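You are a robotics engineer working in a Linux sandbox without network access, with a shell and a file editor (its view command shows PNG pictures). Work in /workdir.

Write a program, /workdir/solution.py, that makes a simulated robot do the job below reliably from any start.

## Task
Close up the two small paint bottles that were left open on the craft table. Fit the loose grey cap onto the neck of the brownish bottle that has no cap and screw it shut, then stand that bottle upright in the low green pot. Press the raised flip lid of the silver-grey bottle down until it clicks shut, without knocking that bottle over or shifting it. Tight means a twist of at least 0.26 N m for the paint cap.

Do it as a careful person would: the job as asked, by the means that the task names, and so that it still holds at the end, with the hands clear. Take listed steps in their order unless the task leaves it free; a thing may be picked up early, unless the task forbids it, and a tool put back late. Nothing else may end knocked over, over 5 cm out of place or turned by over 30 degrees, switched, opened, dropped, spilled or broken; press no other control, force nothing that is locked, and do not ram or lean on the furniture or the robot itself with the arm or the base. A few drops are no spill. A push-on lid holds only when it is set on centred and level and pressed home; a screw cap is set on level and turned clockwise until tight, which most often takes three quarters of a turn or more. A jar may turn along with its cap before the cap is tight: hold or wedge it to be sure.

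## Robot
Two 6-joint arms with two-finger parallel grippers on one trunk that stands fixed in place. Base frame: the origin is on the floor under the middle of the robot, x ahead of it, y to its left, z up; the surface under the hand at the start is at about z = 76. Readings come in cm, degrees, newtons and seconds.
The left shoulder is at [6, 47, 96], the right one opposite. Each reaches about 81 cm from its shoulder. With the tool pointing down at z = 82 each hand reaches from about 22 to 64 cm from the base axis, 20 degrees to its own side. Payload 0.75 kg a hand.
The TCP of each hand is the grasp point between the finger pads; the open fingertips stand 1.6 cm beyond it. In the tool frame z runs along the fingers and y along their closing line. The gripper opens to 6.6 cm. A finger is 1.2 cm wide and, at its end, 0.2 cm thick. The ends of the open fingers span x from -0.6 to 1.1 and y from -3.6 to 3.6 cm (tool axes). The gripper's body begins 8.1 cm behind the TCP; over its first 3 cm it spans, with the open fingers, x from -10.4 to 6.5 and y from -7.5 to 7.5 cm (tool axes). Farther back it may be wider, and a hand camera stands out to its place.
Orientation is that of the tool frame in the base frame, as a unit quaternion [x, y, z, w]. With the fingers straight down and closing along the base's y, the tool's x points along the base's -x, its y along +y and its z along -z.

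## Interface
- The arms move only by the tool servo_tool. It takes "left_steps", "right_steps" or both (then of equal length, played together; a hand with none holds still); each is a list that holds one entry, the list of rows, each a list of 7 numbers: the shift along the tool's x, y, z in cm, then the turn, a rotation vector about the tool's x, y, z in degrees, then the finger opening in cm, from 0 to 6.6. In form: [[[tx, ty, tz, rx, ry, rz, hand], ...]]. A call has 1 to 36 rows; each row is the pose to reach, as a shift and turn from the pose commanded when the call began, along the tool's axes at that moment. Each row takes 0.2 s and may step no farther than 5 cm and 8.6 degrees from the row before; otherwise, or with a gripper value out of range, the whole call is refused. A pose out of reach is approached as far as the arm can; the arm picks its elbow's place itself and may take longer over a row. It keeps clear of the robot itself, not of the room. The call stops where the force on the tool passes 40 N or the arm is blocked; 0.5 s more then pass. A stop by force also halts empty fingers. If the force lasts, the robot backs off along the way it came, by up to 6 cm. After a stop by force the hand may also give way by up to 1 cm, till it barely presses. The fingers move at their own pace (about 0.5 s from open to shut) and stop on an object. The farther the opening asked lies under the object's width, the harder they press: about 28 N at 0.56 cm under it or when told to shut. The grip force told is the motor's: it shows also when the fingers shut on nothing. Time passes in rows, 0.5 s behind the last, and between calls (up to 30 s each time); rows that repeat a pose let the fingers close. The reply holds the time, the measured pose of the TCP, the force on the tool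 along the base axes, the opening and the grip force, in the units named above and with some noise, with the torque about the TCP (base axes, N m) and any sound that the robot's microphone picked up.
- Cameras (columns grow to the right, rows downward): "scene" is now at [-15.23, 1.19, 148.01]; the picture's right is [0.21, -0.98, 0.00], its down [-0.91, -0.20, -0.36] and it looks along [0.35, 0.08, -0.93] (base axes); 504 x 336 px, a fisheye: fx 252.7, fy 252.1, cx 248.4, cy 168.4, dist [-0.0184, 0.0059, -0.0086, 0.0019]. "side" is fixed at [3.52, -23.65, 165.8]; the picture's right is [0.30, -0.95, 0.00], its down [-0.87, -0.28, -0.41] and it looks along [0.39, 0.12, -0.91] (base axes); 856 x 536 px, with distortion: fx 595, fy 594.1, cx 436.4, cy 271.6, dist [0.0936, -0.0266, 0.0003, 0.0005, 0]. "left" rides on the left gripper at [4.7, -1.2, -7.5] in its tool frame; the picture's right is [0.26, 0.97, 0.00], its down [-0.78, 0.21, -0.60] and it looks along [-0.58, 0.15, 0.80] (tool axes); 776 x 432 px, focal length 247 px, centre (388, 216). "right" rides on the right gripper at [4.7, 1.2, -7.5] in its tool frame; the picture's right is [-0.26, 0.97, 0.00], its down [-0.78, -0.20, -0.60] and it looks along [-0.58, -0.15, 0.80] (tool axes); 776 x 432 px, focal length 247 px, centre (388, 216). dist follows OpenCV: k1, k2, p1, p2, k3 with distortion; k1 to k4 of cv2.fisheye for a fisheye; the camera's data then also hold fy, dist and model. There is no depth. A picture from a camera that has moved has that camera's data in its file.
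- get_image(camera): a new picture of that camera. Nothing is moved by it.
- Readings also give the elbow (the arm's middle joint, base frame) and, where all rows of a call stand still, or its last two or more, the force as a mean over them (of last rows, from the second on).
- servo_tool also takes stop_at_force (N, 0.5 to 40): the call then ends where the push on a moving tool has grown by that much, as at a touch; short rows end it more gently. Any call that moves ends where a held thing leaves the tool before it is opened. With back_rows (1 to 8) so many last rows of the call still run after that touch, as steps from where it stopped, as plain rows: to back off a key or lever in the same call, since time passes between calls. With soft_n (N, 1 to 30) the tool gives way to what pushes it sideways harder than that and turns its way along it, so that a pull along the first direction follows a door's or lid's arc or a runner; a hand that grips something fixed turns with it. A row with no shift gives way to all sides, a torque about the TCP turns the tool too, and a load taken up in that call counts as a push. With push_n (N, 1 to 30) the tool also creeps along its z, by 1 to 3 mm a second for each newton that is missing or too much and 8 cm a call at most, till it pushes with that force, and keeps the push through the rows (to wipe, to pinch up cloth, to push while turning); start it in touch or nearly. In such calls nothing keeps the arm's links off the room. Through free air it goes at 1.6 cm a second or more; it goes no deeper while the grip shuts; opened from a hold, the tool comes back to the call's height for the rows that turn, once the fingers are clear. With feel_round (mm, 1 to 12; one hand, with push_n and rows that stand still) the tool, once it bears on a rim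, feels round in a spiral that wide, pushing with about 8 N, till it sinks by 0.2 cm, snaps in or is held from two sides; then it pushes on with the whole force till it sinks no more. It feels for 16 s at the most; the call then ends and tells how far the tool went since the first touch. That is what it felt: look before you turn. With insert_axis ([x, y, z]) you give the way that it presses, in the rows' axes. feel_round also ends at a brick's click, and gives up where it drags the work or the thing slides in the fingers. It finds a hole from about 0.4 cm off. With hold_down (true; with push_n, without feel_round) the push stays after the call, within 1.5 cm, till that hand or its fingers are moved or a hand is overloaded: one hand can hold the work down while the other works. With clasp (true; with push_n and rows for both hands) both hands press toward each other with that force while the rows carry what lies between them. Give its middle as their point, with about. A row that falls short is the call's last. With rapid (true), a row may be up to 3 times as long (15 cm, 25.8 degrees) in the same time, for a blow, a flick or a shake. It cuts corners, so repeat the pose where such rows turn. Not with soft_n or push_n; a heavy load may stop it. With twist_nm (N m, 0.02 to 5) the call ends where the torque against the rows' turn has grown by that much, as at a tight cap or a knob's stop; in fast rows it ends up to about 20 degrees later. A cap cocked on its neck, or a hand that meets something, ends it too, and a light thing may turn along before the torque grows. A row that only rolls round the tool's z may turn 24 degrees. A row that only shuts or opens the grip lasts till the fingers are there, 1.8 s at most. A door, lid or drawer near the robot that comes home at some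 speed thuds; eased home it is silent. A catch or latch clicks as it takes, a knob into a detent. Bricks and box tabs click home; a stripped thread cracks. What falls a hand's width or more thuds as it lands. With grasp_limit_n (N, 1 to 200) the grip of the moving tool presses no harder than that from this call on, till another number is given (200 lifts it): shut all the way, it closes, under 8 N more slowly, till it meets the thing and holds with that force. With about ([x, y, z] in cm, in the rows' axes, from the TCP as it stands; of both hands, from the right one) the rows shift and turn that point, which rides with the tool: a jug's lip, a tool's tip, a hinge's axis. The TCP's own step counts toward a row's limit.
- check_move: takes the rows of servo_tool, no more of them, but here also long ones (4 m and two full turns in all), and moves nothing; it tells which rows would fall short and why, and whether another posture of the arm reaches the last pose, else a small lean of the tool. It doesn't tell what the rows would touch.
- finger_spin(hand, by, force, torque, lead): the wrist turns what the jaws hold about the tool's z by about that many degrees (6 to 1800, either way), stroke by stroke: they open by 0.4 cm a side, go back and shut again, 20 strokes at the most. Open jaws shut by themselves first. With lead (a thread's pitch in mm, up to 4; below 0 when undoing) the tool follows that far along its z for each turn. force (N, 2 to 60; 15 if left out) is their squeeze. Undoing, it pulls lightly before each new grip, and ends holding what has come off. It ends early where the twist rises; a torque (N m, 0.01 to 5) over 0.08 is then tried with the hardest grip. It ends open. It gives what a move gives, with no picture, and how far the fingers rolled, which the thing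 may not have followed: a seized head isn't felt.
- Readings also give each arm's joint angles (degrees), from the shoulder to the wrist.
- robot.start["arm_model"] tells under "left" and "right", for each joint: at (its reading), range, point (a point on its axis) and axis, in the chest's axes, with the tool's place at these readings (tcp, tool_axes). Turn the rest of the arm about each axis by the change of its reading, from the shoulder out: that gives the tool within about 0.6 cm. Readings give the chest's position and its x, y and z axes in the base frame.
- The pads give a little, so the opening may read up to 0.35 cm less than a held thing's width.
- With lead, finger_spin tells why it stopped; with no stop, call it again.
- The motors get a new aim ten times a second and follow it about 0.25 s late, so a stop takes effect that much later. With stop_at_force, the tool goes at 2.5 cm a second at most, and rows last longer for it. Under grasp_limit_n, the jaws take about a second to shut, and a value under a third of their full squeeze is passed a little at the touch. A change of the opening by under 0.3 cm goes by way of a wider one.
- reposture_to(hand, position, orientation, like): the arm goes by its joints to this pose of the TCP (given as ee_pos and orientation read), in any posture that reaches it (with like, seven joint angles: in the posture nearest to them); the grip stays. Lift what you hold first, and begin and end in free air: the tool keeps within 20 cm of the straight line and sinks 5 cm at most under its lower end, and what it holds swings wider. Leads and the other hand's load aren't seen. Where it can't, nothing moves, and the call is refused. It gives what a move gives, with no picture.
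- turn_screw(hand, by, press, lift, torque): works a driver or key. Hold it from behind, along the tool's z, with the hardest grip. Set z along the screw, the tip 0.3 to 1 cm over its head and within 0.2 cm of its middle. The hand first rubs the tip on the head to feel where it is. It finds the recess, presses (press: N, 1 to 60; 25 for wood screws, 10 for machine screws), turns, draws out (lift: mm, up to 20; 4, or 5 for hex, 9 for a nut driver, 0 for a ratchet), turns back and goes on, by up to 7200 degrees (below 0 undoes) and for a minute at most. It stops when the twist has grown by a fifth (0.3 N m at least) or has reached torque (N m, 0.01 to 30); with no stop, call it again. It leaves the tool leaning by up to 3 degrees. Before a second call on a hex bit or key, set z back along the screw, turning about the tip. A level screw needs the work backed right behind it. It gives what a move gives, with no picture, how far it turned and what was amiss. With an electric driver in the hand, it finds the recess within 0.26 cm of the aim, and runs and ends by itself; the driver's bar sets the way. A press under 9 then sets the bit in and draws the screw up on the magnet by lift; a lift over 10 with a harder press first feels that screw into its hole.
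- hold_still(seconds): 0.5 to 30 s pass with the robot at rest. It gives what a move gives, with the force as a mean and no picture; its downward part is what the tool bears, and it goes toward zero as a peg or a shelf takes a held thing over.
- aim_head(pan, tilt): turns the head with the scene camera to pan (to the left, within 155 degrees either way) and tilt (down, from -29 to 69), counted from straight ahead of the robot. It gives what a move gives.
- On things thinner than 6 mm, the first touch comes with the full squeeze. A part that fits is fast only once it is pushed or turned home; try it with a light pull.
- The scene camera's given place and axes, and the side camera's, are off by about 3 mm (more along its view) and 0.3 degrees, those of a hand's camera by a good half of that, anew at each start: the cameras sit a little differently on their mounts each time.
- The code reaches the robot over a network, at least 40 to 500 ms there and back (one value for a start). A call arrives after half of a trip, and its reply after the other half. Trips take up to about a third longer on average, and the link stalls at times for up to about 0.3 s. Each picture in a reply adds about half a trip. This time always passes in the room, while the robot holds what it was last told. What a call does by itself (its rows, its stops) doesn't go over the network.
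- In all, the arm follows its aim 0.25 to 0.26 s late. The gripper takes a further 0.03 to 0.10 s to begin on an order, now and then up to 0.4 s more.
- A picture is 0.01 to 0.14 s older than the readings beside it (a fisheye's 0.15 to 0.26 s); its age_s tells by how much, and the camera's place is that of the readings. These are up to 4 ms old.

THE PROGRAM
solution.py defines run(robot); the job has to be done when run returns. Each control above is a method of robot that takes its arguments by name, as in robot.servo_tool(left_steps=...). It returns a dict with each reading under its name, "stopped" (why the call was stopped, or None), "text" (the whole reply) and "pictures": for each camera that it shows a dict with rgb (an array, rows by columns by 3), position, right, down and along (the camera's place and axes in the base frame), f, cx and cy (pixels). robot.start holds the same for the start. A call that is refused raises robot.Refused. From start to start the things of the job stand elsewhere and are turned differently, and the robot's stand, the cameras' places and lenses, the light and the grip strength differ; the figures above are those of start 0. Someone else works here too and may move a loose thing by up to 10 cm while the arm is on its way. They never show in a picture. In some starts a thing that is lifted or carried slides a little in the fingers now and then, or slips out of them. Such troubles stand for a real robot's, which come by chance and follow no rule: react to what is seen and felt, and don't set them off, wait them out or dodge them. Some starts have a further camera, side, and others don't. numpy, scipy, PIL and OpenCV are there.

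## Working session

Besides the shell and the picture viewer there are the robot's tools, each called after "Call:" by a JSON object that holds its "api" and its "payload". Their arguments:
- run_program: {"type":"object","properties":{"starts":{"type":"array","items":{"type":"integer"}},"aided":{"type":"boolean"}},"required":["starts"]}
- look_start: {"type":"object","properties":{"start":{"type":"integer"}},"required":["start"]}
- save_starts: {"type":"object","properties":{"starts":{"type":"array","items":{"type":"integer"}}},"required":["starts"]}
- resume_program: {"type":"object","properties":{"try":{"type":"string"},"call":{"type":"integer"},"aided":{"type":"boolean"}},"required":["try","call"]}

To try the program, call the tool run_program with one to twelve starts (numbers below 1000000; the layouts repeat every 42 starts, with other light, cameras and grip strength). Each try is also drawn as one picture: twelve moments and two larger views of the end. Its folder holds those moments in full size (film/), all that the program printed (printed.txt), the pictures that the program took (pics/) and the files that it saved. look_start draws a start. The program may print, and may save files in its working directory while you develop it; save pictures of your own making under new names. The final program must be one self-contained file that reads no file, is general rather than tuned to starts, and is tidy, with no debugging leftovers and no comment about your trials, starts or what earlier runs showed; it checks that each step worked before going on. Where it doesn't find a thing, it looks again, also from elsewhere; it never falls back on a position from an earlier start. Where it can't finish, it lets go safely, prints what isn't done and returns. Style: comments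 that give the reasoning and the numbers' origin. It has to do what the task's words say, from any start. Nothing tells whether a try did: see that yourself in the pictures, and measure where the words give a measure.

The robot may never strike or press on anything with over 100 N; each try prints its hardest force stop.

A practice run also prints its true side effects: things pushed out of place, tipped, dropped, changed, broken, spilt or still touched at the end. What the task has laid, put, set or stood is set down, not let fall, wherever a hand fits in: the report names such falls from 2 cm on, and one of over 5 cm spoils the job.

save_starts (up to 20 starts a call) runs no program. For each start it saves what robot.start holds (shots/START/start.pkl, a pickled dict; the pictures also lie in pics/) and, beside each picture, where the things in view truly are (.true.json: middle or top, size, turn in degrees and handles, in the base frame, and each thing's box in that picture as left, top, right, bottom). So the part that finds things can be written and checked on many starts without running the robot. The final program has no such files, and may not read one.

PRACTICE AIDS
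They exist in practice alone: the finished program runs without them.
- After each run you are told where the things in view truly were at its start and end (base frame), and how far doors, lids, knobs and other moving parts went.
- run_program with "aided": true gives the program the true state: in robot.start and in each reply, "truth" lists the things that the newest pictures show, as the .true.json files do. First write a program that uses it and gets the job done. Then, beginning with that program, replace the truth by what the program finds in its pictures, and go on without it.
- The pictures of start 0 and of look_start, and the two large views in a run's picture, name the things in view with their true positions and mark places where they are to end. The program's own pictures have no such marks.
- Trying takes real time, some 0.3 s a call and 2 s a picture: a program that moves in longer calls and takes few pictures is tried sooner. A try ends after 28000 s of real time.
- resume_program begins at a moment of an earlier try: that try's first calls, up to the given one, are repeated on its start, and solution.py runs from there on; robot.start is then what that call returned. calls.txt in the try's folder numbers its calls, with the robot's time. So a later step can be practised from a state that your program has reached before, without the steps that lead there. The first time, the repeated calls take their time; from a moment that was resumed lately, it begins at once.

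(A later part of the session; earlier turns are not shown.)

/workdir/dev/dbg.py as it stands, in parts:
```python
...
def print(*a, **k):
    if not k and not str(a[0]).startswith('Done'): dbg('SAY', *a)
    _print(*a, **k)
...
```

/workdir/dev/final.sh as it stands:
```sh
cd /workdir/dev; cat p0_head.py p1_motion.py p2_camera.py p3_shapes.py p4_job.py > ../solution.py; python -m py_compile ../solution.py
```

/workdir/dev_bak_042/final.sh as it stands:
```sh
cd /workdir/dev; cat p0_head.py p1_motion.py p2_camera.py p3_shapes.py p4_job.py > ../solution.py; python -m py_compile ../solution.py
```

Call:
{"api": "run_program", "payload": {"starts": [610001,48217,702345,91530,365412,15877]}}

```text
start 610001: the program ran to its end; ended at 628 s after 323 calls; force stops 0; side effects: none; picture: runs/045_start610001/film.png
truly, at the start (base frame, cm): stone taupe paint bottle middle [47.7, -9.4, 80.7], turned -166.0 degrees; water pot top [38.5, -38.2, 76.4], turned -31.0 degrees; silver bottle flip lid middle [48.2, 3.6, 87.2], turned to 70.0 degrees (shut 0.0, open 150.0); paint cap middle [47.0, 4.0, 84.9], turned 180.0 degrees; water pot middle [38.5, -38.2, 79.2], turned -31.0 degrees; silver paint bottle middle [47.0, 4.0, 80.7], turned 180.0 degrees; stone taupe bottle flip lid middle [47.0, -22.0, 78.0], turned to -0.0 degrees (shut 0.0, open 150.0); paint cap middle [47.0, -22.0, 76.8], turned 180.0 degrees; flat paintbrush middle [57.8, -14.7, 77.2], turned 0.0 degrees; red paint dish middle [45.0, -58.0, 77.3], turned 180.0 degrees
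truly, at the end (base frame, cm): stone taupe paint bottle middle [38.5, -38.1, 81.1], turned -169.0 degrees; water pot top [38.5, -38.2, 76.4], turned -31.0 degrees; silver bottle flip lid middle [47.1, 3.8, 86.0], turned to -0.0 degrees (shut 0.0, open 150.0); stone taupe bottle flip lid middle [38.5, -38.1, 86.4], turned to -0.0 degrees (shut 0.0, open 150.0); paint cap middle [38.5, -38.1, 85.3], turned 135.0 degrees; water pot middle [38.5, -38.2, 79.2], turned -31.0 degrees; red paint dish middle [45.0, -58.0, 77.3], turned 180.0 degrees; paint cap middle [47.2, 3.8, 84.9], turned 180.0 degrees; silver paint bottle middle [47.2, 3.8, 80.7], turned 180.0 degrees; fine paintbrush middle [33.0, -68.3, 76.4], turned -89.0 degrees; blue paint dish middle [45.0, -66.5, 77.3], turned 180.0 degrees; wide paintbrush middle [37.0, -68.3, 76.4], turned -89.0 degrees; blank canvas middle [63.0, -51.0, 76.8], turned -92.0 degrees; flat paintbrush middle [57.8, -14.7, 77.2], turned 0.0 degrees; tea biscuit middle [67.5, 23.8, 79.2], turned 177.0 degrees; tea biscuit middle [68.2, 22.2, 79.0], turned 177.0 degrees
truly, parts that move: silver bottle flip lid turns from 0 (shut) to 150 (open) degrees: 70 at the start, -0 to 70 on the way, -0 at the end; stone taupe bottle flip lid turns from 0 (shut) to 150 (open) degrees: -0 at the start, -0 to 0.2 on the way, -0 at the end; ivory bottle flip lid turns from 0 (shut) to 150 (open) degrees: -0 at the start, -0 to -0 on the way, -0 at the end; raw sienna bottle flip lid turns from 0 (shut) to 150 (open) degrees: 0 at the start, 0 to 0 on the way, 0 at the end; snow white bottle flip lid turns from 0 (shut) to 150 (open) degrees: -0 at the start, -0 to -0 on the way, -0 at the end
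The cap took 350 degrees and 0.45 N m.
Trouble: stopped in row 9 (right hand): the held thing left the tool; the commanded pose is now the measured one
Trouble: stopped in row 9 (right hand): the held thing left the tool; the commanded pose is now the measured one
Done: screwing the cap on the brown bottle
Done: standing that bottle in the green pot
Done: shutting the silver bottle's flip lid

start 48217: the program ran to its end; ended at 462 s after 239 calls; force stops 0; side effects: none; picture: runs/045_start48217/film.png
truly, at the start (base frame, cm): stone taupe paint bottle middle [45.9, -9.6, 80.7], turned 85.0 degrees; water pot top [44.8, -35.5, 76.4], turned 134.0 degrees; silver bottle flip lid middle [48.2, 3.6, 87.2], turned to 70.0 degrees (shut 0.0, open 150.0); paint cap middle [47.0, 4.0, 84.9], turned 180.0 degrees; silver paint bottle middle [47.0, 4.0, 80.7], turned -180.0 degrees; water pot middle [44.8, -35.5, 79.2], turned 134.0 degrees; stone taupe bottle flip lid middle [47.0, -22.0, 78.0], turned to -0.0 degrees (shut 0.0, open 150.0); paint cap middle [47.0, -22.0, 76.8], turned 180.0 degrees; red paint dish middle [45.0, -58.0, 77.3], turned 180.0 degrees; flat paintbrush middle [57.9, -14.7, 77.2], turned 0.0 degrees; blank canvas middle [63.0, -51.0, 76.8], turned -92.0 degrees; clay heart middle [64.4, -6.6, 77.4], turned 180.0 degrees; tea biscuit middle [67.4, 23.8, 79.2], turned 177.0 degrees; tea biscuit middle [68.1, 22.3, 79.0], turned 177.0 degrees; grape middle [69.1, 19.1, 78.5], turned -180.0 degrees; grape middle [70.4, 18.3, 79.9], turned -180.0 degrees
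truly, at the end (base frame, cm): stone taupe paint bottle middle [44.8, -35.4, 81.1], turned 56.0 degrees; water pot top [44.8, -35.5, 76.4], turned 134.0 degrees; silver bottle flip lid middle [47.1, 4.2, 86.0], turned to -0.0 degrees (shut 0.0, open 150.0); stone taupe bottle flip lid middle [44.8, -35.4, 86.4], turned to -0.0 degrees (shut 0.0, open 150.0); paint cap middle [44.8, -35.4, 85.3], turned 103.0 degrees; water pot middle [44.8, -35.5, 79.2], turned 134.0 degrees; paint cap middle [47.1, 4.1, 84.9], turned 180.0 degrees; red paint dish middle [45.0, -58.0, 77.3], turned 180.0 degrees; silver paint bottle middle [47.1, 4.1, 80.7], turned 180.0 degrees; fine paintbrush middle [33.0, -68.3, 76.4], turned -89.0 degrees; blue paint dish middle [45.0, -66.5, 77.3], turned 180.0 degrees; wide paintbrush middle [37.0, -68.3, 76.4], turned -89.0 degrees; blank canvas middle [63.0, -51.0, 76.8], turned -92.0 degrees; flat paintbrush middle [57.9, -14.7, 77.2], turned 0.0 degrees; tea biscuit middle [67.4, 23.8, 79.2], turned 177.0 degrees; tea biscuit middle [68.1, 22.3, 79.0], turned 177.0 degrees
truly, parts that move: silver bottle flip lid turns from 0 (shut) to 150 (open) degrees: 70 at the start, -0 to 70 on the way, -0 at the end; stone taupe bottle flip lid turns from 0 (shut) to 150 (open) degrees: -0 at the start, -0 to 0.1 on the way, -0 at the end; ivory bottle flip lid turns from 0 (shut) to 150 (open) degrees: -0 at the start, -0 to -0 on the way, -0 at the end; raw sienna bottle flip lid turns from 0 (shut) to 150 (open) degrees: 0 at the start, 0 to 0 on the way, 0 at the end; snow white bottle flip lid turns from 0 (shut) to 150 (open) degrees: -0 at the start, -0 to -0 on the way, -0 at the end
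The cap took 386 degrees and 0.55 N m.
Done: screwing the cap on the brown bottle
Done: standing that bottle in the green pot
Done: shutting the silver bottle's flip lid

start 702345: the program ran to its end; ended at 370 s after 193 calls; force stops 0; side effects: none; picture: runs/045_start702345/film.png
truly, at the start (base frame, cm): stone taupe paint bottle middle [43.8, -7.1, 80.7], turned 53.0 degrees; water pot top [36.5, -21.6, 76.4], turned 46.0 degrees; silver bottle flip lid middle [48.2, 8.6, 87.2], turned to 70.0 degrees (shut 0.0, open 150.0); paint cap middle [47.0, 9.0, 84.9], turned 180.0 degrees; silver paint bottle middle [47.0, 9.0, 80.7], turned -180.0 degrees; water pot middle [36.5, -21.6, 79.2], turned 46.0 degrees; stone taupe bottle flip lid middle [47.0, -17.0, 78.0], turned to -0.0 degrees (shut 0.0, open 150.0); paint cap middle [47.0, -17.0, 76.8], turned 180.0 degrees; flat paintbrush middle [57.9, -9.7, 77.2], turned 0.0 degrees; clay heart middle [64.4, -1.6, 77.4], turned 180.0 degrees; red paint dish middle [45.0, -53.0, 77.3], turned 180.0 degrees; tea biscuit middle [67.4, 28.8, 79.2], turned 177.0 degrees; tea biscuit middle [68.1, 27.3, 79.0], turned 177.0 degrees; grape middle [70.4, 23.3, 79.9], turned -180.0 degrees; clay flower middle [69.9, -11.9, 78.9], turned -180.0 degrees; grape middle [71.7, 21.7, 80.7], turned -180.0 degrees
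truly, at the end (base frame, cm): stone taupe paint bottle middle [36.4, -21.7, 81.1], turned 53.0 degrees; water pot top [36.5, -21.6, 76.4], turned 46.0 degrees; silver bottle flip lid middle [47.1, 9.0, 86.0], turned to -0.0 degrees (shut 0.0, open 150.0); stone taupe bottle flip lid middle [36.4, -21.7, 86.4], turned to 0.0 degrees (shut 0.0, open 150.0); paint cap middle [36.4, -21.7, 85.3], turned 142.0 degrees; water pot middle [36.5, -21.6, 79.2], turned 46.0 degrees; paint cap middle [47.1, 9.0, 84.9], turned -180.0 degrees; red paint dish middle [45.0, -53.0, 77.3], turned 180.0 degrees; silver paint bottle middle [47.1, 9.0, 80.7], turned -180.0 degrees; fine paintbrush middle [33.0, -63.3, 76.4], turned -89.0 degrees; blue paint dish middle [45.0, -61.5, 77.3], turned 180.0 degrees; wide paintbrush middle [37.0, -63.3, 76.4], turned -89.0 degrees; blank canvas middle [63.0, -46.0, 76.8], turned -92.0 degrees; yellow paint dish middle [45.0, -70.0, 77.3], turned 180.0 degrees; tea biscuit middle [68.1, 27.3, 79.0], turned 177.0 degrees; flat paintbrush middle [57.9, -9.7, 77.2], turned 0.0 degrees
truly, parts that move: silver bottle flip lid turns from 0 (shut) to 150 (open) degrees: 70 at the start, -0 to 70 on the way, -0 at the end; stone taupe bottle flip lid turns from 0 (shut) to 150 (open) degrees: -0 at the start, -0 to 0.3 on the way, 0 at the end; raw sienna bottle flip lid turns from 0 (shut) to 150 (open) degrees: 0 at the start, 0 to 0 on the way, 0 at the end; golden yellow bottle flip lid turns from 0 (shut) to 150 (open) degrees: 0 at the start, 0 to 0 on the way, 0 at the end; ivory bottle flip lid turns from 0 (shut) to 150 (open) degrees: -0 at the start, -0 to -0 on the way, -0 at the end
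The cap took 356 degrees and 0.38 N m.
Done: screwing the cap on the brown bottle
Done: standing that bottle in the green pot
Done: shutting the silver bottle's flip lid

start 91530: the program ran to its end; ended at 570 s after 256 calls; force stops 0; side effects: none; picture: runs/045_start91530/film.png
truly, at the start (base frame, cm): stone taupe paint bottle middle [44.3, -11.9, 80.7], turned 62.0 degrees; water pot top [38.2, -23.9, 76.4], turned 44.0 degrees; silver bottle flip lid middle [48.2, 3.6, 87.2], turned to 70.0 degrees (shut 0.0, open 150.0); paint cap middle [47.0, 4.0, 84.9], turned 180.0 degrees; water pot middle [38.2, -23.9, 79.2], turned 44.0 degrees; silver paint bottle middle [47.0, 4.0, 80.7], turned 180.0 degrees; stone taupe bottle flip lid middle [47.0, -22.0, 78.0], turned to -0.0 degrees (shut 0.0, open 150.0); paint cap middle [47.0, -22.0, 76.8], turned 180.0 degrees; flat paintbrush middle [57.8, -14.7, 77.2], turned 0.0 degrees; clay heart middle [64.4, -6.6, 77.4], turned 180.0 degrees; clay flower middle [69.9, -16.9, 78.9], turned 180.0 degrees; red paint dish middle [45.0, -58.0, 77.3], turned 180.0 degrees; tea biscuit middle [67.5, 23.8, 79.2], turned 177.0 degrees; tea biscuit middle [68.2, 22.2, 79.0], turned 177.0 degrees; grape middle [70.4, 18.3, 79.9], turned 180.0 degrees; blank canvas middle [63.0, -51.0, 76.8], turned -92.0 degrees
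truly, at the end (base frame, cm): stone taupe paint bottle middle [38.1, -23.9, 81.1], turned 53.0 degrees; water pot top [38.2, -23.9, 76.4], turned 44.0 degrees; silver bottle flip lid middle [47.1, 4.1, 86.0], turned to -0.0 degrees (shut 0.0, open 150.0); stone taupe bottle flip lid middle [38.2, -23.9, 86.4], turned to -0.0 degrees (shut 0.0, open 150.0); paint cap middle [38.1, -23.9, 85.3], turned 62.0 degrees; water pot middle [38.2, -23.9, 79.2], turned 44.0 degrees; paint cap middle [47.2, 4.1, 84.9], turned -180.0 degrees; red paint dish middle [45.0, -58.0, 77.3], turned 180.0 degrees; silver paint bottle middle [47.2, 4.1, 80.7], turned -180.0 degrees; fine paintbrush middle [33.0, -68.3, 76.4], turned -89.0 degrees; blue paint dish middle [45.0, -66.5, 77.3], turned 180.0 degrees; wide paintbrush middle [37.0, -68.3, 76.4], turned -89.0 degrees; blank canvas middle [63.0, -51.0, 76.8], turned -92.0 degrees; flat paintbrush middle [57.8, -14.7, 77.2], turned 0.0 degrees; tea biscuit middle [68.2, 22.2, 79.0], turned 177.0 degrees
truly, parts that move: silver bottle flip lid turns from 0 (shut) to 150 (open) degrees: 70 at the start, -0 to 70 on the way, -0 at the end; stone taupe bottle flip lid turns from 0 (shut) to 150 (open) degrees: -0 at the start, -0 to 1 on the way, -0 at the end; raw sienna bottle flip lid turns from 0 (shut) to 150 (open) degrees: 0 at the start, 0 to 0 on the way, 0 at the end; ivory bottle flip lid turns from 0 (shut) to 150 (open) degrees: -0 at the start, -0 to -0 on the way, -0 at the end; snow white bottle flip lid turns from 0 (shut) to 150 (open) degrees: -0 at the start, -0 to -0 on the way, -0 at the end
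The cap took 437 degrees and 0.43 N m.
Done: screwing the cap on the brown bottle
Done: standing that bottle in the green pot
Done: shutting the silver bottle's flip lid

start 365412: the program ran to its end; ended at 466 s after 214 calls; force stops 0; side effects: none; picture: runs/045_start365412/film.png
truly, at the start (base frame, cm): stone taupe paint bottle middle [44.3, -11.9, 80.7], turned 62.0 degrees; water pot top [38.2, -23.9, 76.4], turned 44.0 degrees; silver bottle flip lid middle [48.2, 3.6, 87.2], turned to 70.0 degrees (shut 0.0, open 150.0); paint cap middle [47.0, 4.0, 84.9], turned 180.0 degrees; water pot middle [38.2, -23.9, 79.2], turned 44.0 degrees; silver paint bottle middle [47.0, 4.0, 80.7], turned 180.0 degrees; stone taupe bottle flip lid middle [47.0, -22.0, 78.0], turned to -0.0 degrees (shut 0.0, open 150.0); paint cap middle [47.0, -22.0, 76.8], turned 180.0 degrees; flat paintbrush middle [57.8, -14.7, 77.2], turned 0.0 degrees; clay heart middle [64.4, -6.6, 77.4], turned 180.0 degrees; tea biscuit middle [67.5, 23.8, 79.2], turned 177.0 degrees; tea biscuit middle [68.2, 22.2, 79.0], turned 177.0 degrees
truly, at the end (base frame, cm): stone taupe paint bottle middle [38.2, -23.9, 81.1], turned 61.0 degrees; water pot top [38.2, -23.9, 76.4], turned 44.0 degrees; silver bottle flip lid middle [47.0, 4.0, 86.0], turned to -0.0 degrees (shut 0.0, open 150.0); stone taupe bottle flip lid middle [38.2, -23.8, 86.4], turned to -0.0 degrees (shut 0.0, open 150.0); paint cap middle [38.2, -23.9, 85.3], turned 132.0 degrees; water pot middle [38.2, -23.9, 79.2], turned 44.0 degrees; red paint dish middle [45.0, -58.0, 77.3], turned 180.0 degrees; paint cap middle [47.0, 4.0, 84.9], turned -180.0 degrees; silver paint bottle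 middle [47.0, 4.0, 80.7], turned -180.0 degrees; fine paintbrush middle [33.0, -68.3, 76.4], turned -89.0 degrees; blue paint dish middle [45.0, -66.5, 77.3], turned 180.0 degrees; wide paintbrush middle [37.0, -68.3, 76.4], turned -89.0 degrees; blank canvas middle [63.0, -51.0, 76.8], turned -92.0 degrees; flat paintbrush middle [57.8, -14.7, 77.2], turned 0.0 degrees; tea biscuit middle [67.5, 23.8, 79.2], turned 177.0 degrees; tea biscuit middle [68.2, 22.2, 79.0], turned 177.0 degrees
truly, parts that move: silver bottle flip lid turns from 0 (shut) to 150 (open) degrees: 70 at the start, -0 to 70 on the way, -0 at the end; stone taupe bottle flip lid turns from 0 (shut) to 150 (open) degrees: -0 at the start, -0 to 0.5 on the way, -0 at the end; raw sienna bottle flip lid turns from 0 (shut) to 150 (open) degrees: 0 at the start, 0 to 0 on the way, 0 at the end; golden yellow bottle flip lid turns from 0 (shut) to 150 (open) degrees: 0 at the start, 0 to 0 on the way, 0 at the end; ivory bottle flip lid turns from 0 (shut) to 150 (open) degrees: -0 at the start, -0 to -0 on the way, -0 at the end; snow white bottle flip lid turns from 0 (shut) to 150 (open) degrees: -0 at the start, -0 to -0 on the way, -0 at the end
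The cap took 356 degrees and 0.51 N m.
Done: screwing the cap on the brown bottle
Done: standing that bottle in the green pot
Done: shutting the silver bottle's flip lid

start 15877: the program ran to its end; ended at 439 s after 208 calls; force stops 0; side effects: none; picture: runs/045_start15877/film.png
truly, at the start (base frame, cm): stone taupe paint bottle middle [45.9, -9.6, 80.7], turned 84.0 degrees; water pot top [44.8, -35.5, 76.4], turned 134.0 degrees; silver bottle flip lid middle [48.2, 3.6, 87.2], turned to 70.0 degrees (shut 0.0, open 150.0); paint cap middle [47.0, 4.0, 84.9], turned 180.0 degrees; silver paint bottle middle [47.0, 4.0, 80.7], turned 180.0 degrees; water pot middle [44.8, -35.5, 79.2], turned 134.0 degrees; stone taupe bottle flip lid middle [47.0, -22.0, 78.0], turned to -0.0 degrees (shut 0.0, open 150.0); paint cap middle [47.0, -22.0, 76.8], turned 180.0 degrees; flat paintbrush middle [57.8, -14.7, 77.2], turned 0.0 degrees; clay heart middle [64.4, -6.6, 77.4], turned 180.0 degrees; tea biscuit middle [67.5, 23.8, 79.2], turned 177.0 degrees; tea biscuit middle [68.2, 22.2, 79.0], turned 177.0 degrees; grape middle [70.4, 18.3, 79.9], turned 180.0 degrees; grape middle [71.7, 16.6, 80.7], turned 180.0 degrees; grape middle [72.5, 19.2, 82.2], turned 180.0 degrees; grape middle [71.4, 19.9, 80.6], turned 180.0 degrees
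truly, at the end (base frame, cm): stone taupe paint bottle middle [44.6, -35.5, 81.1], turned 84.0 degrees; water pot top [44.8, -35.5, 76.4], turned 134.0 degrees; silver bottle flip lid middle [47.1, 4.1, 86.0], turned to -0.0 degrees (shut 0.0, open 150.0); stone taupe bottle flip lid middle [44.6, -35.5, 86.4], turned to -0.0 degrees (shut 0.0, open 150.0); paint cap middle [44.6, -35.5, 85.3], turned 137.0 degrees; water pot middle [44.8, -35.5, 79.2], turned 134.0 degrees; paint cap middle [47.2, 4.1, 84.9], turned -180.0 degrees; red paint dish middle [45.0, -58.0, 77.3], turned 180.0 degrees; silver paint bottle middle [47.2, 4.1, 80.7], turned -180.0 degrees; fine paintbrush middle [33.0, -68.3, 76.4], turned -89.0 degrees; blue paint dish middle [45.0, -66.5, 77.3], turned 180.0 degrees; wide paintbrush middle [37.0, -68.3, 76.4], turned -89.0 degrees; blank canvas middle [63.0, -51.0, 76.8], turned -92.0 degrees; flat paintbrush middle [57.8, -14.7, 77.2], turned 0.0 degrees; tea biscuit middle [68.2, 22.2, 79.0], turned 177.0 degrees; yellow paint dish middle [45.0, -75.0, 77.3], turned 180.0 degrees
truly, parts that move: silver bottle flip lid turns from 0 (shut) to 150 (open) degrees: 70 at the start, -0 to 70 on the way, -0 at the end; stone taupe bottle flip lid turns from 0 (shut) to 150 (open) degrees: -0 at the start, -0 to -0 on the way, -0 at the end; raw sienna bottle flip lid turns from 0 (shut) to 150 (open) degrees: 0 at the start, 0 to 0 on the way, 0 at the end; golden yellow bottle flip lid turns from 0 (shut) to 150 (open) degrees: 0 at the start, 0 to 0 on the way, 0 at the end; ivory bottle flip lid turns from 0 (shut) to 150 (open) degrees: -0 at the start, -0 to -0 on the way, -0 at the end; snow white bottle flip lid turns from 0 (shut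) to 150 (open) degrees: -0 at the start, -0 to -0 on the way, -0 at the end
The cap took 352 degrees and 0.48 N m.
Done: screwing the cap on the brown bottle
Done: standing that bottle in the green pot
Done: shutting the silver bottle's flip lid
```

View /workdir/runs/045_start610001/film.png

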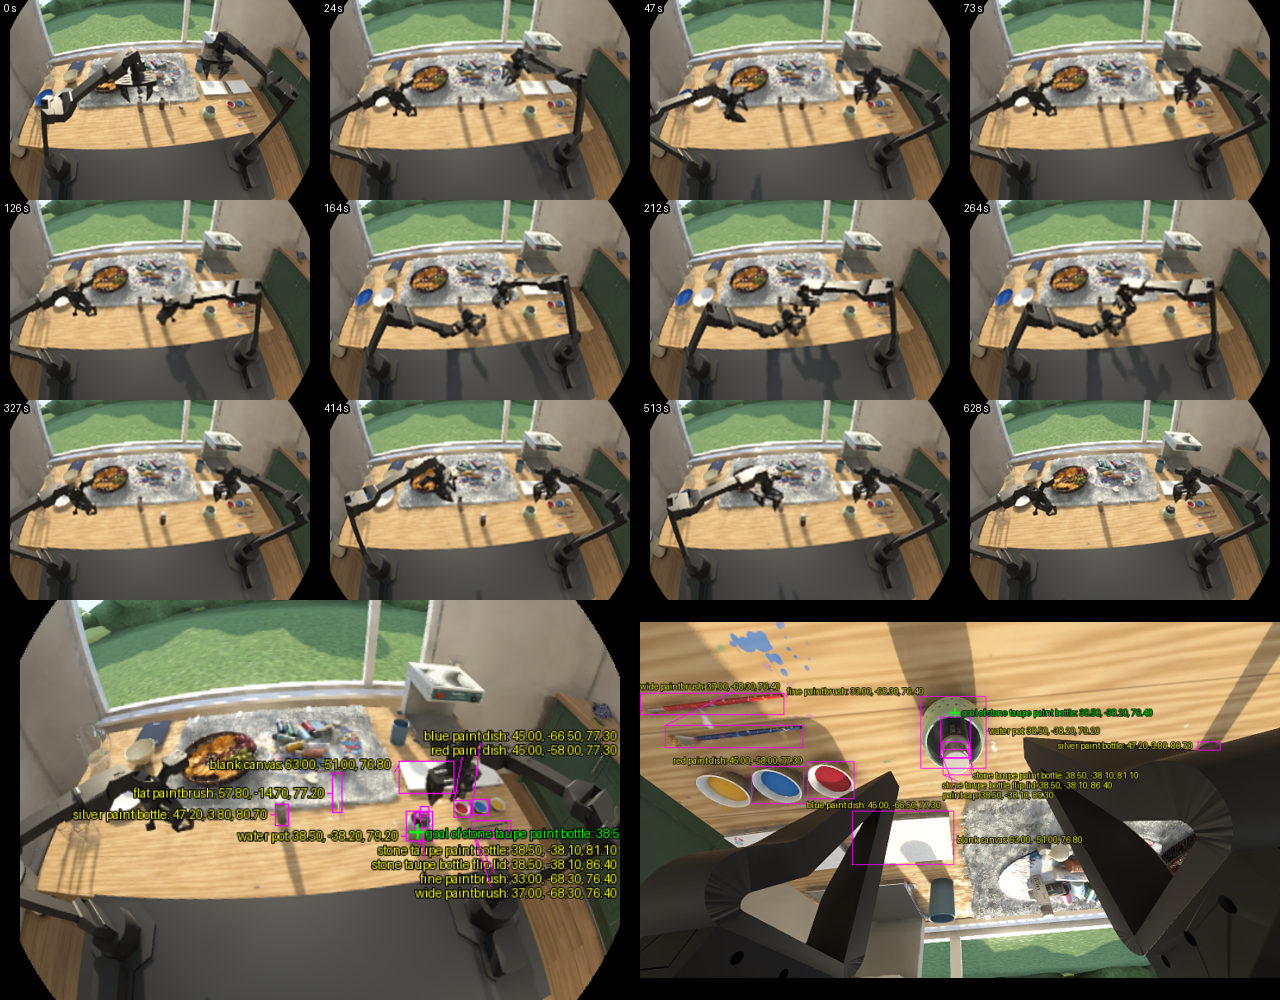

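```bash
cd /workdir && ls runs/045_start610001 | head && grep -n -i "left the tool\|stopped" runs/045_start610001/calls.txt | cut -c1-300; sed -n 145,175p runs/045_start610001/calls.txt | cut -c1-200; for s in 610001 48217 702345 91530 365412 15877 40 41 1003 20511 333338 77777 120010 4263 56806 909999 250003 8432 500011 61207 731 88888 14023 299999; do echo -n "$s:$((s%42)) "; done
```

```text
calls.txt
film
film.png
pics
printed.txt
solution.py
145 285.4 s servo_tool
146 286.8 s servo_tool
147 288.4 s servo_tool
148 293.3 s servo_tool
149 294.9 s servo_tool
150 296.5 s servo_tool
151 298.0 s servo_tool
152 299.6 s servo_tool
153 302.2 s servo_tool
154 304.0 s servo_tool
155 306.0 s servo_tool
156 306.1 s get_image
157 308.8 s servo_tool
158 310.9 s servo_tool
159 314.1 s servo_tool
160 316.9 s servo_tool
161 318.9 s servo_tool
162 320.5 s servo_tool
163 324.2 s servo_tool
164 327.2 s servo_tool
165 331.1 s servo_tool
166 331.2 s get_image
167 332.9 s servo_tool
168 333.0 s get_image
169 335.0 s servo_tool
170 336.4 s servo_tool
171 338.2 s servo_tool
172 340.4 s servo_tool
173 343.4 s servo_tool
174 347.2 s servo_tool
175 348.6 s servo_tool
610001:35 48217:1 702345:21 91530:12 365412:12 15877:1 40:40 41:41 1003:37 20511:15 333338:26 77777:35 120010:16 4263:21 56806:22 909999:27 250003:19 8432:32 500011:1 61207:13 731:17 88888:16 14023:37 299999:35 
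```

```bash
cd /workdir && cp solution.py dev/final_v2.txt && ls runs/045_start610001/pics | tr '\n' ' ' | cut -c1-3000; echo; grep -n get_image runs/045_start610001/calls.txt | awk -F: '{print $1}' | tr '\n' ' '; cat dev/mk.sh dev/stop1.py; sed -n 1,80p dev/dbg.py 2>/dev/null
```

```text
000_left.json 000_left.png 000_right.json 000_right.png 000_scene.json 000_scene.png 000_side.json 000_side.png 004_right.json 004_right.png 006_right.json 006_right.png 009_right.json 009_right.png 011_right.json 011_right.png 014_right.json 014_right.png 016_right.json 016_right.png 019_right.json 019_right.png 021_right.json 021_right.png 024_right.json 024_right.png 026_right.json 026_right.png 029_right.json 029_right.png 031_right.json 031_right.png 034_right.json 034_right.png 038_left.json 038_left.png 040_left.json 040_left.png 043_left.json 043_left.png 045_left.json 045_left.png 048_left.json 048_left.png 050_left.json 050_left.png 053_left.json 053_left.png 058_right.json 058_right.png 060_right.json 060_right.png 071_right.json 071_right.png 073_right.json 073_right.png 081_right.json 081_right.png 084_left.json 084_left.png 087_left.json 087_left.png 089_left.json 089_left.png 096_right.json 096_right.png 098_right.json 098_right.png 109_right.json 109_right.png 124_right.json 124_right.png 136_right.json 136_right.png 144_right.json 144_right.png 153_right.json 153_right.png 161_right.json 161_right.png 172_right.json 172_right.png 186_right.json 186_right.png 198_right.json 198_right.png 200_right.json 200_right.png 211_right.json 211_right.png 213_right.json 213_right.png 215_right.json 215_right.png 217_right.json 217_right.png 219_right.json 219_right.png 222_right.json 222_right.png 224_right.json 224_right.png 226_right.json 226_right.png 228_right.json 228_right.png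 230_right.json 230_right.png 232_right.json 232_right.png 234_right.json 234_right.png 237_right.json 237_right.png 240_left.json 240_left.png 242_left.json 242_left.png 244_left.json 244_left.png 246_left.json 246_left.png 248_left.json 248_left.png 250_left.json 250_left.png 253_left.json 253_left.png 256_right.json 256_right.png 258_right.json 258_right.png 269_right.json 269_right.png 271_right.json 271_right.png 274_right.json 274_right.png 276_right.json 276_right.png 278_right.json 278_right.png 280_right.json 280_right.png 282_right.json 282_right.png 284_right.json 284_right.png 286_right.json 286_right.png 288_right.json 288_right.png 291_right.json 291_right.png 293_right.json 293_right.png 295_right.json 295_right.png 298_left.json 298_left.png 300_left.json 300_left.png 302_left.json 302_left.png 304_left.json 304_left.png 306_left.json 306_left.png 309_left.json 309_left.png 311_left.json 311_left.png 314_right.json 314_right.png 316_right.json 316_right.png 323_right.json 323_right.png 325_right.json 325_right.png 326_right.json 326_right.png 330_right.json 330_right.png 335_right.json 335_right.png 339_left.json 339_left.png 341_left.json 341_left.png 343_left.json 343_left.png 347_right.json 347_right.png 365_right.json 365_right.png 

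3 5 7 9 11 13 15 17 19 21 23 25 27 30 32 34 36 38 40 42 45 47 56 58 64 67 69 71 77 79 88 101 111 118 126 133 143 156 166 168 178 180 182 184 186 188 190 192 194 196 198 200 202 205 207 209 211 213 215 217 220 222 232 234 236 238 240 242 244 246 248 250 252 254 256 259 261 263 265 267 269 271 274 276 282 284 285 289 294 297 299 301 305 322 cd /workdir/dev; cat p0_head.py p1_motion.py p2_camera.py p3_shapes.py p4_job.py "$@" dbg.py > ../solution.py; python -m py_compile ../solution.py


def run(robot):
    job = Job(robot)
    def stop(*a): raise Trouble('test: far enough')
    job.set_cap_on = stop
    try:
        job.find_things(); job.cap_bottle()
    except Trouble as t:
        print('T', t); job.let_go()


# ======== development wrapper
import pickle as _pk, time as _tm, traceback as _tb
np.set_printoptions(precision=2, suppress=True, linewidth=200)
_LOG = []
_TXT = open('dbg.txt', 'w')
_TRUE = {}
def dbg(*a):
    print(*[round(float(x), 2) if isinstance(x, (float, np.floating)) else x for x in a], file=_TXT, flush=True)
def _truth(T):
    o = {}
    for t in T or []:
        n = t['name']
        if n == 'water pot' and 'centre' in t: o['pot'] = t
        elif n == 'silver paint bottle': o['silver'] = t
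        elif n == 'silver bottle flip lid': o['lid'] = t
        elif n == 'stone taupe paint bottle': o['brown'] = t
        elif n == 'stone taupe bottle flip lid': o['caplid'] = t
    for t in T or []:
        if t['name'] == 'paint cap' and 'caplid' in o and np.linalg.norm(np.array(t['centre']) - o['caplid']['centre']) < 2.5: o['cap'] = t
    if 'caplid' in o: o['caplid'] = {'now': round(o['caplid']['now'])}
    o = {k: [b for a, b in t.items() if a in ('centre', 'yaw', 'tilt', 'now')] for k, t in o.items()}
    new = {k: v for k, v in o.items() if _TRUE.get(k) != v}
    _TRUE.update(o)
    return ' '.join(f'{k}={v}' for k, v in new.items()).replace(', ', ',')
class _Spy:
    def __init__(s, robot):
        s._r = robot; s.start = robot.start; s.Refused = robot.Refused; s.n = 0
        _LOG.append(('start', {}, {k: v for k, v in robot.start.items() if k != 'pictures'}))
        dbg('START', _truth(robot.start.get('truth')))
    def __getattr__(s, name):
        def f(**kw):
            r = getattr(s._r, name)(**kw); s.n += 1
            _LOG.append((name, kw, r))
            if name != 'get_image':
                h = kw.get('hand') or ('left' if 'left_steps' in kw else 'right')
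                extra = {k: v for k, v in r.items() if k not in s.start and 'allow a turn' not in k and k != 'truth' and 'mean force' not in k and 'stopped' not in k}
                if 't' in r:
                    dbg(f'  #{s.n}', h[0], 'p', r[h + '_ee_pos'], 'q6', r[h + '_joint angles'][6], 'F', r[h + '_ft_force'], 'Tz', r[h + '_wrist_torque'][2], 'g', r[h + '_finger_gap'], r[h + '_gripper_force'], {k: v for k, v in kw.items() if 'steps' not in k} or '', (r['stopped'] or '')[28:100], extra or '', _truth(r.get('truth')))
                else: dbg(f'  #{s.n}', name, r['text'])
            else: dbg(f'  #{s.n} pic', kw['camera'], _truth(r.get('truth')))
            return {k: v for k, v in r.items() if k != 'truth'}
        return f
def note(key, val): _LOG.append(('note', key, val))
_fit = Shape.fit
def _fit2(s, views, place, spread, axis=UP, tilt=0.0):
    r = _fit(s, views, place, spread, axis, tilt)
    dbg('FIT', s.name, len(views), r[0], 'd', r[0] - place, *(['lean', np.degrees(r[1][:2])] if tilt else []), 'score', r[2])
    note('fit', (s.name, len(views), place, spread, axis, tilt, tuple(r), dict(_TRUE)))
    return r
Shape.fit = _fit2
_follow = Arm.follow
def _follow2(s, path):
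    p0 = s.pose()[0]; _follow(s, path); p = s.forward(path[-1])[0]
    note('miss', (s.side, p - p0, s.pose()[0] - p, path[-1], s.joints() + s.offset - path[-1]))
Arm.follow = _follow2
_cal = calibrate
def calibrate(arms, views):
    r = _cal(arms, views); c = [x for a in arms for x in (a.offset, a.mount)]
    dbg('CAL', r, *c); note('calib', c)
    return r
def _trace(name):
    f = getattr(Job, name)
    def g(s, *a, **k):
        dbg('>>', name, *[getattr(x, 'name', getattr(x, 'side', '')) for x in a]); note('tag', name)
        try: return f(s, *a, **k)
        except Trouble as e: dbg('!!', name, e); raise
    setattr(Job, name, g)
for _n in ('find_things', 'turn_up', 'carry', 'park', 'hold', 'pick', 'put_down', 'shift', 'cap_bottle', 'set_cap_on', 'screw_cap', 'stand_in_pot', 'shut_lid', 'let_go'):
    if hasattr(Job, _n): _trace(_n)
_lp = lid_pose
def lid_pose(*s):
    r = _lp(*s); dbg('LID', *r); return r
_print = print
def print(*a, **k):
    if not k and not str(a[0]).startswith('Done'): dbg('SAY', *a)
    _print(*a, **k)
_run = run
def run(robot):
```

```bash
cd /workdir && cat > solution.py <<'EOF'
def run(robot):
    def show(r):
        print({k: v for k, v in r.items() if k.startswith('right_') and k.split('_',1)[1] in ('ee_pos','finger_gap','gripper_force','ft_force')}, r.get('stopped'), r.get('heard'), r.get('t'))
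    show(robot.start)
    r = robot.get_image(camera='right')
    for t in r.get('truth', []):
        if 'taupe' in t['name'] or t['name']=='paint cap':
            print({k: v for k, v in t.items() if k in ('name','centre','yaw','tilt','now')})
EOF
```

```text
(no output)
```

Call:
{"api": "resume_program", "payload": {"try": "runs/045_start610001", "call": 171, "aided": true}}

```text
start 610001: the program ran to its end; ended at 338 s after 1 calls; force stops 0; side effects: paint taupe/cap is still touched; picture: runs/046_start610001/film.png
truly, at the start (base frame, cm): stone taupe paint bottle middle [47.7, -9.4, 80.7], turned -166.0 degrees; water pot top [38.5, -38.2, 76.4], turned -31.0 degrees; silver bottle flip lid middle [48.2, 3.6, 87.2], turned to 70.0 degrees (shut 0.0, open 150.0); paint cap middle [47.0, 4.0, 84.9], turned 180.0 degrees; water pot middle [38.5, -38.2, 79.2], turned -31.0 degrees; silver paint bottle middle [47.0, 4.0, 80.7], turned 180.0 degrees; stone taupe bottle flip lid middle [47.0, -22.0, 78.0], turned to -0.0 degrees (shut 0.0, open 150.0); paint cap middle [47.0, -22.0, 76.8], turned 180.0 degrees; flat paintbrush middle [57.8, -14.7, 77.2], turned 0.0 degrees; red paint dish middle [45.0, -58.0, 77.3], turned 180.0 degrees
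truly, at the end (base frame, cm): stone taupe paint bottle middle [36.0, -8.7, 80.7], turned -166.0 degrees; water pot top [38.5, -38.2, 76.4], turned -31.0 degrees; silver bottle flip lid middle [48.2, 3.6, 87.2], turned to 70.0 degrees (shut 0.0, open 150.0); stone taupe bottle flip lid middle [35.9, -8.7, 86.0], turned to -0.0 degrees (shut 0.0, open 150.0); paint cap middle [35.9, -8.7, 84.9], turned 138.0 degrees; paint cap middle [47.0, 4.0, 84.9], turned 180.0 degrees; silver paint bottle middle [47.0, 4.0, 80.7], turned 180.0 degrees; flat paintbrush middle [57.8, -14.7, 77.2], turned 0.0 degrees; clay heart middle [64.4, -6.6, 77.4], turned 180.0 degrees; water pot middle [38.5, -38.2, 79.2], turned -31.0 degrees; clay flower middle [69.9, -16.9, 78.9], turned 180.0 degrees; raw sienna paint bottle middle [76.5, -7.8, 78.9], turned -4.0 degrees; paint cap middle [76.9, -3.6, 78.9], turned -4.0 degrees; raw sienna bottle flip lid middle [77.0, -2.5, 78.9], turned to 0.0 degrees (shut 0.0, open 150.0); tea biscuit middle [67.5, 23.8, 79.2], turned 177.0 degrees; tea biscuit middle [68.2, 22.2, 79.0], turned 177.0 degrees
truly, parts that move: silver bottle flip lid turns from 0 (shut) to 150 (open) degrees: 70 at the start, 70 to 70 on the way, 70 at the end; stone taupe bottle flip lid turns from 0 (shut) to 150 (open) degrees: -0 at the start, -0 to 0.2 on the way, -0 at the end; dryer switch turns from -10 (shut) to 10 (open) degrees: -10 at the start, -10 to -10 on the way, -10 at the end; ivory bottle flip lid turns from 0 (shut) to 150 (open) degrees: -0 at the start, -0 to -0 on the way, -0 at the end; raw sienna bottle flip lid turns from 0 (shut) to 150 (open) degrees: 0 at the start, 0 to 0 on the way, 0 at the end; snow white bottle flip lid turns from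 0 (shut) to 150 (open) degrees: -0 at the start, -0 to -0 on the way, -0 at the end
{'right_ee_pos': [35.57, -7.55, 86.18], 'right_ft_force': [5.6, 5.2, 2.2], 'right_finger_gap': 2.65, 'right_gripper_force': 33.0} None None 338.2
{'name': 'stone taupe paint bottle', 'centre': [36.0, -8.7, 80.7], 'yaw': -166.0, 'tilt': 0}
{'name': 'stone taupe bottle flip lid', 'centre': [35.9, -8.7, 86.0], 'now': -0.0}
{'name': 'paint cap', 'centre': [35.9, -8.7, 84.9], 'yaw': 138.0, 'tilt': 0}
{'name': 'paint cap', 'centre': [47.0, 4.0, 84.9], 'yaw': 180.0, 'tilt': 0}
{'name': 'paint cap', 'centre': [76.9, -3.6, 78.9], 'yaw': -4.0, 'tilt': 90}
```

Call:
{"api": "resume_program", "payload": {"try": "runs/045_start610001", "call": 172, "aided": true}}

```text
start 610001: the program ran to its end; ended at 341 s after 1 calls; force stops 0; side effects: paint taupe/cap is still touched; picture: runs/047_start610001/film.png
truly, at the start (base frame, cm): stone taupe paint bottle middle [47.7, -9.4, 80.7], turned -166.0 degrees; water pot top [38.5, -38.2, 76.4], turned -31.0 degrees; silver bottle flip lid middle [48.2, 3.6, 87.2], turned to 70.0 degrees (shut 0.0, open 150.0); paint cap middle [47.0, 4.0, 84.9], turned 180.0 degrees; water pot middle [38.5, -38.2, 79.2], turned -31.0 degrees; silver paint bottle middle [47.0, 4.0, 80.7], turned 180.0 degrees; stone taupe bottle flip lid middle [47.0, -22.0, 78.0], turned to -0.0 degrees (shut 0.0, open 150.0); paint cap middle [47.0, -22.0, 76.8], turned 180.0 degrees; flat paintbrush middle [57.8, -14.7, 77.2], turned 0.0 degrees; red paint dish middle [45.0, -58.0, 77.3], turned 180.0 degrees
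truly, at the end (base frame, cm): stone taupe paint bottle middle [35.9, -8.7, 88.0], turned -166.0 degrees; silver bottle flip lid middle [48.2, 3.6, 87.2], turned to 70.0 degrees (shut 0.0, open 150.0); stone taupe bottle flip lid middle [35.9, -8.7, 93.4], turned to -0.0 degrees (shut 0.0, open 150.0); paint cap middle [35.9, -8.7, 92.2], turned 138.0 degrees; paint cap middle [47.0, 4.0, 84.9], turned 180.0 degrees; silver paint bottle middle [47.0, 4.0, 80.7], turned 180.0 degrees; flat paintbrush middle [57.8, -14.7, 77.2], turned 0.0 degrees; clay heart middle [64.4, -6.6, 77.4], turned 180.0 degrees; water pot middle [38.5, -38.2, 79.2], turned -31.0 degrees; clay flower middle [69.9, -16.9, 78.9], turned 180.0 degrees; tea biscuit middle [67.5, 23.8, 79.2], turned 177.0 degrees; raw sienna paint bottle middle [76.5, -7.8, 78.9], turned -4.0 degrees; tea biscuit middle [68.2, 22.2, 79.0], turned 177.0 degrees; paint cap middle [76.9, -3.6, 78.9], turned -4.0 degrees; raw sienna bottle flip lid middle [77.0, -2.5, 78.9], turned to 0.0 degrees (shut 0.0, open 150.0); tea biscuit middle [69.3, 24.5, 78.9], turned 177.0 degrees
truly, parts that move: silver bottle flip lid turns from 0 (shut) to 150 (open) degrees: 70 at the start, 70 to 70 on the way, 70 at the end; stone taupe bottle flip lid turns from 0 (shut) to 150 (open) degrees: -0 at the start, -0 to -0 on the way, -0 at the end; raw sienna bottle flip lid turns from 0 (shut) to 150 (open) degrees: 0 at the start, 0 to 0 on the way, 0 at the end
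{'right_ee_pos': [35.63, -7.56, 93.51], 'right_ft_force': [4.4, 6.3, -2.7], 'right_finger_gap': 2.65, 'right_gripper_force': 32.5} None None 340.6
{'name': 'stone taupe paint bottle', 'centre': [35.9, -8.7, 88.0], 'yaw': -166.0, 'tilt': 1}
{'name': 'stone taupe bottle flip lid', 'centre': [35.9, -8.7, 93.4], 'now': -0.0}
{'name': 'paint cap', 'centre': [35.9, -8.7, 92.2], 'yaw': 138.0, 'tilt': 1}
{'name': 'paint cap', 'centre': [47.0, 4.0, 84.9], 'yaw': 180.0, 'tilt': 0}
{'name': 'paint cap', 'centre': [76.9, -3.6, 78.9], 'yaw': -4.0, 'tilt': 90}
```

Call:
{"api": "resume_program", "payload": {"try": "runs/045_start610001", "call": 173}}

```text
start 610001: the program ran to its end; ended at 344 s after 1 calls; force stops 0; side effects: none; picture: runs/048_start610001/film.png
truly, at the start (base frame, cm): stone taupe paint bottle middle [47.7, -9.4, 80.7], turned -166.0 degrees; water pot top [38.5, -38.2, 76.4], turned -31.0 degrees; silver bottle flip lid middle [48.2, 3.6, 87.2], turned to 70.0 degrees (shut 0.0, open 150.0); paint cap middle [47.0, 4.0, 84.9], turned 180.0 degrees; water pot middle [38.5, -38.2, 79.2], turned -31.0 degrees; silver paint bottle middle [47.0, 4.0, 80.7], turned 180.0 degrees; stone taupe bottle flip lid middle [47.0, -22.0, 78.0], turned to -0.0 degrees (shut 0.0, open 150.0); paint cap middle [47.0, -22.0, 76.8], turned 180.0 degrees; flat paintbrush middle [57.8, -14.7, 77.2], turned 0.0 degrees; red paint dish middle [45.0, -58.0, 77.3], turned 180.0 degrees
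truly, at the end (base frame, cm): stone taupe paint bottle middle [37.1, -15.7, 77.7], turned -170.0 degrees; silver bottle flip lid middle [48.2, 3.6, 87.2], turned to 70.0 degrees (shut 0.0, open 150.0); paint cap middle [47.0, 4.0, 84.9], turned 180.0 degrees; paint cap middle [37.8, -19.8, 77.7], turned -170.0 degrees; stone taupe bottle flip lid middle [38.0, -21.0, 77.8], turned to 0.0 degrees (shut 0.0, open 150.0); silver paint bottle middle [47.0, 4.0, 80.7], turned 180.0 degrees; flat paintbrush middle [57.8, -14.7, 77.2], turned 0.0 degrees; clay heart middle [64.4, -6.6, 77.4], turned 180.0 degrees; water pot middle [38.5, -38.2, 79.2], turned -31.0 degrees; clay flower middle [69.9, -16.9, 78.9], turned 180.0 degrees; tea biscuit middle [67.5, 23.8, 79.2], turned 177.0 degrees; raw sienna paint bottle middle [76.5, -7.8, 78.9], turned -4.0 degrees; tea biscuit middle [68.2, 22.2, 79.0], turned 177.0 degrees; paint cap middle [76.9, -3.6, 78.9], turned -4.0 degrees; raw sienna bottle flip lid middle [77.0, -2.5, 78.9], turned to 0.0 degrees (shut 0.0, open 150.0); tea biscuit middle [69.3, 24.5, 78.9], turned 177.0 degrees
truly, parts that move: silver bottle flip lid turns from 0 (shut) to 150 (open) degrees: 70 at the start, 70 to 70 on the way, 70 at the end; stone taupe bottle flip lid turns from 0 (shut) to 150 (open) degrees: -0 at the start, -0 to -0 on the way, 0 at the end; raw sienna bottle flip lid turns from 0 (shut) to 150 (open) degrees: 0 at the start, 0 to 0 on the way, 0 at the end
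{'right_ee_pos': [35.6, -7.56, 93.54], 'right_ft_force': [5.0, 5.4, -1.8], 'right_finger_gap': 6.61, 'right_gripper_force': 0.0} None None 343.4
```

```bash
cd /workdir && sh dev/final.sh && cmp solution.py dev/final_v2.txt && cmp solution.py runs/045_start610001/solution.py && echo same; python -c "
import random
random.seed(11)
for ms in ([3,8,18,24,30,38],[5,10,20,28,33,39],[0,7,14,23,29,36]):
    print([42*random.randrange(100,23000)+m for m in ms])"
```

```text
same
[626769, 774572, 645054, 626034, 703110, 812612]
[265529, 258310, 708728, 658966, 871071, 849195]
[260400, 133735, 618800, 421745, 199361, 129018]
```

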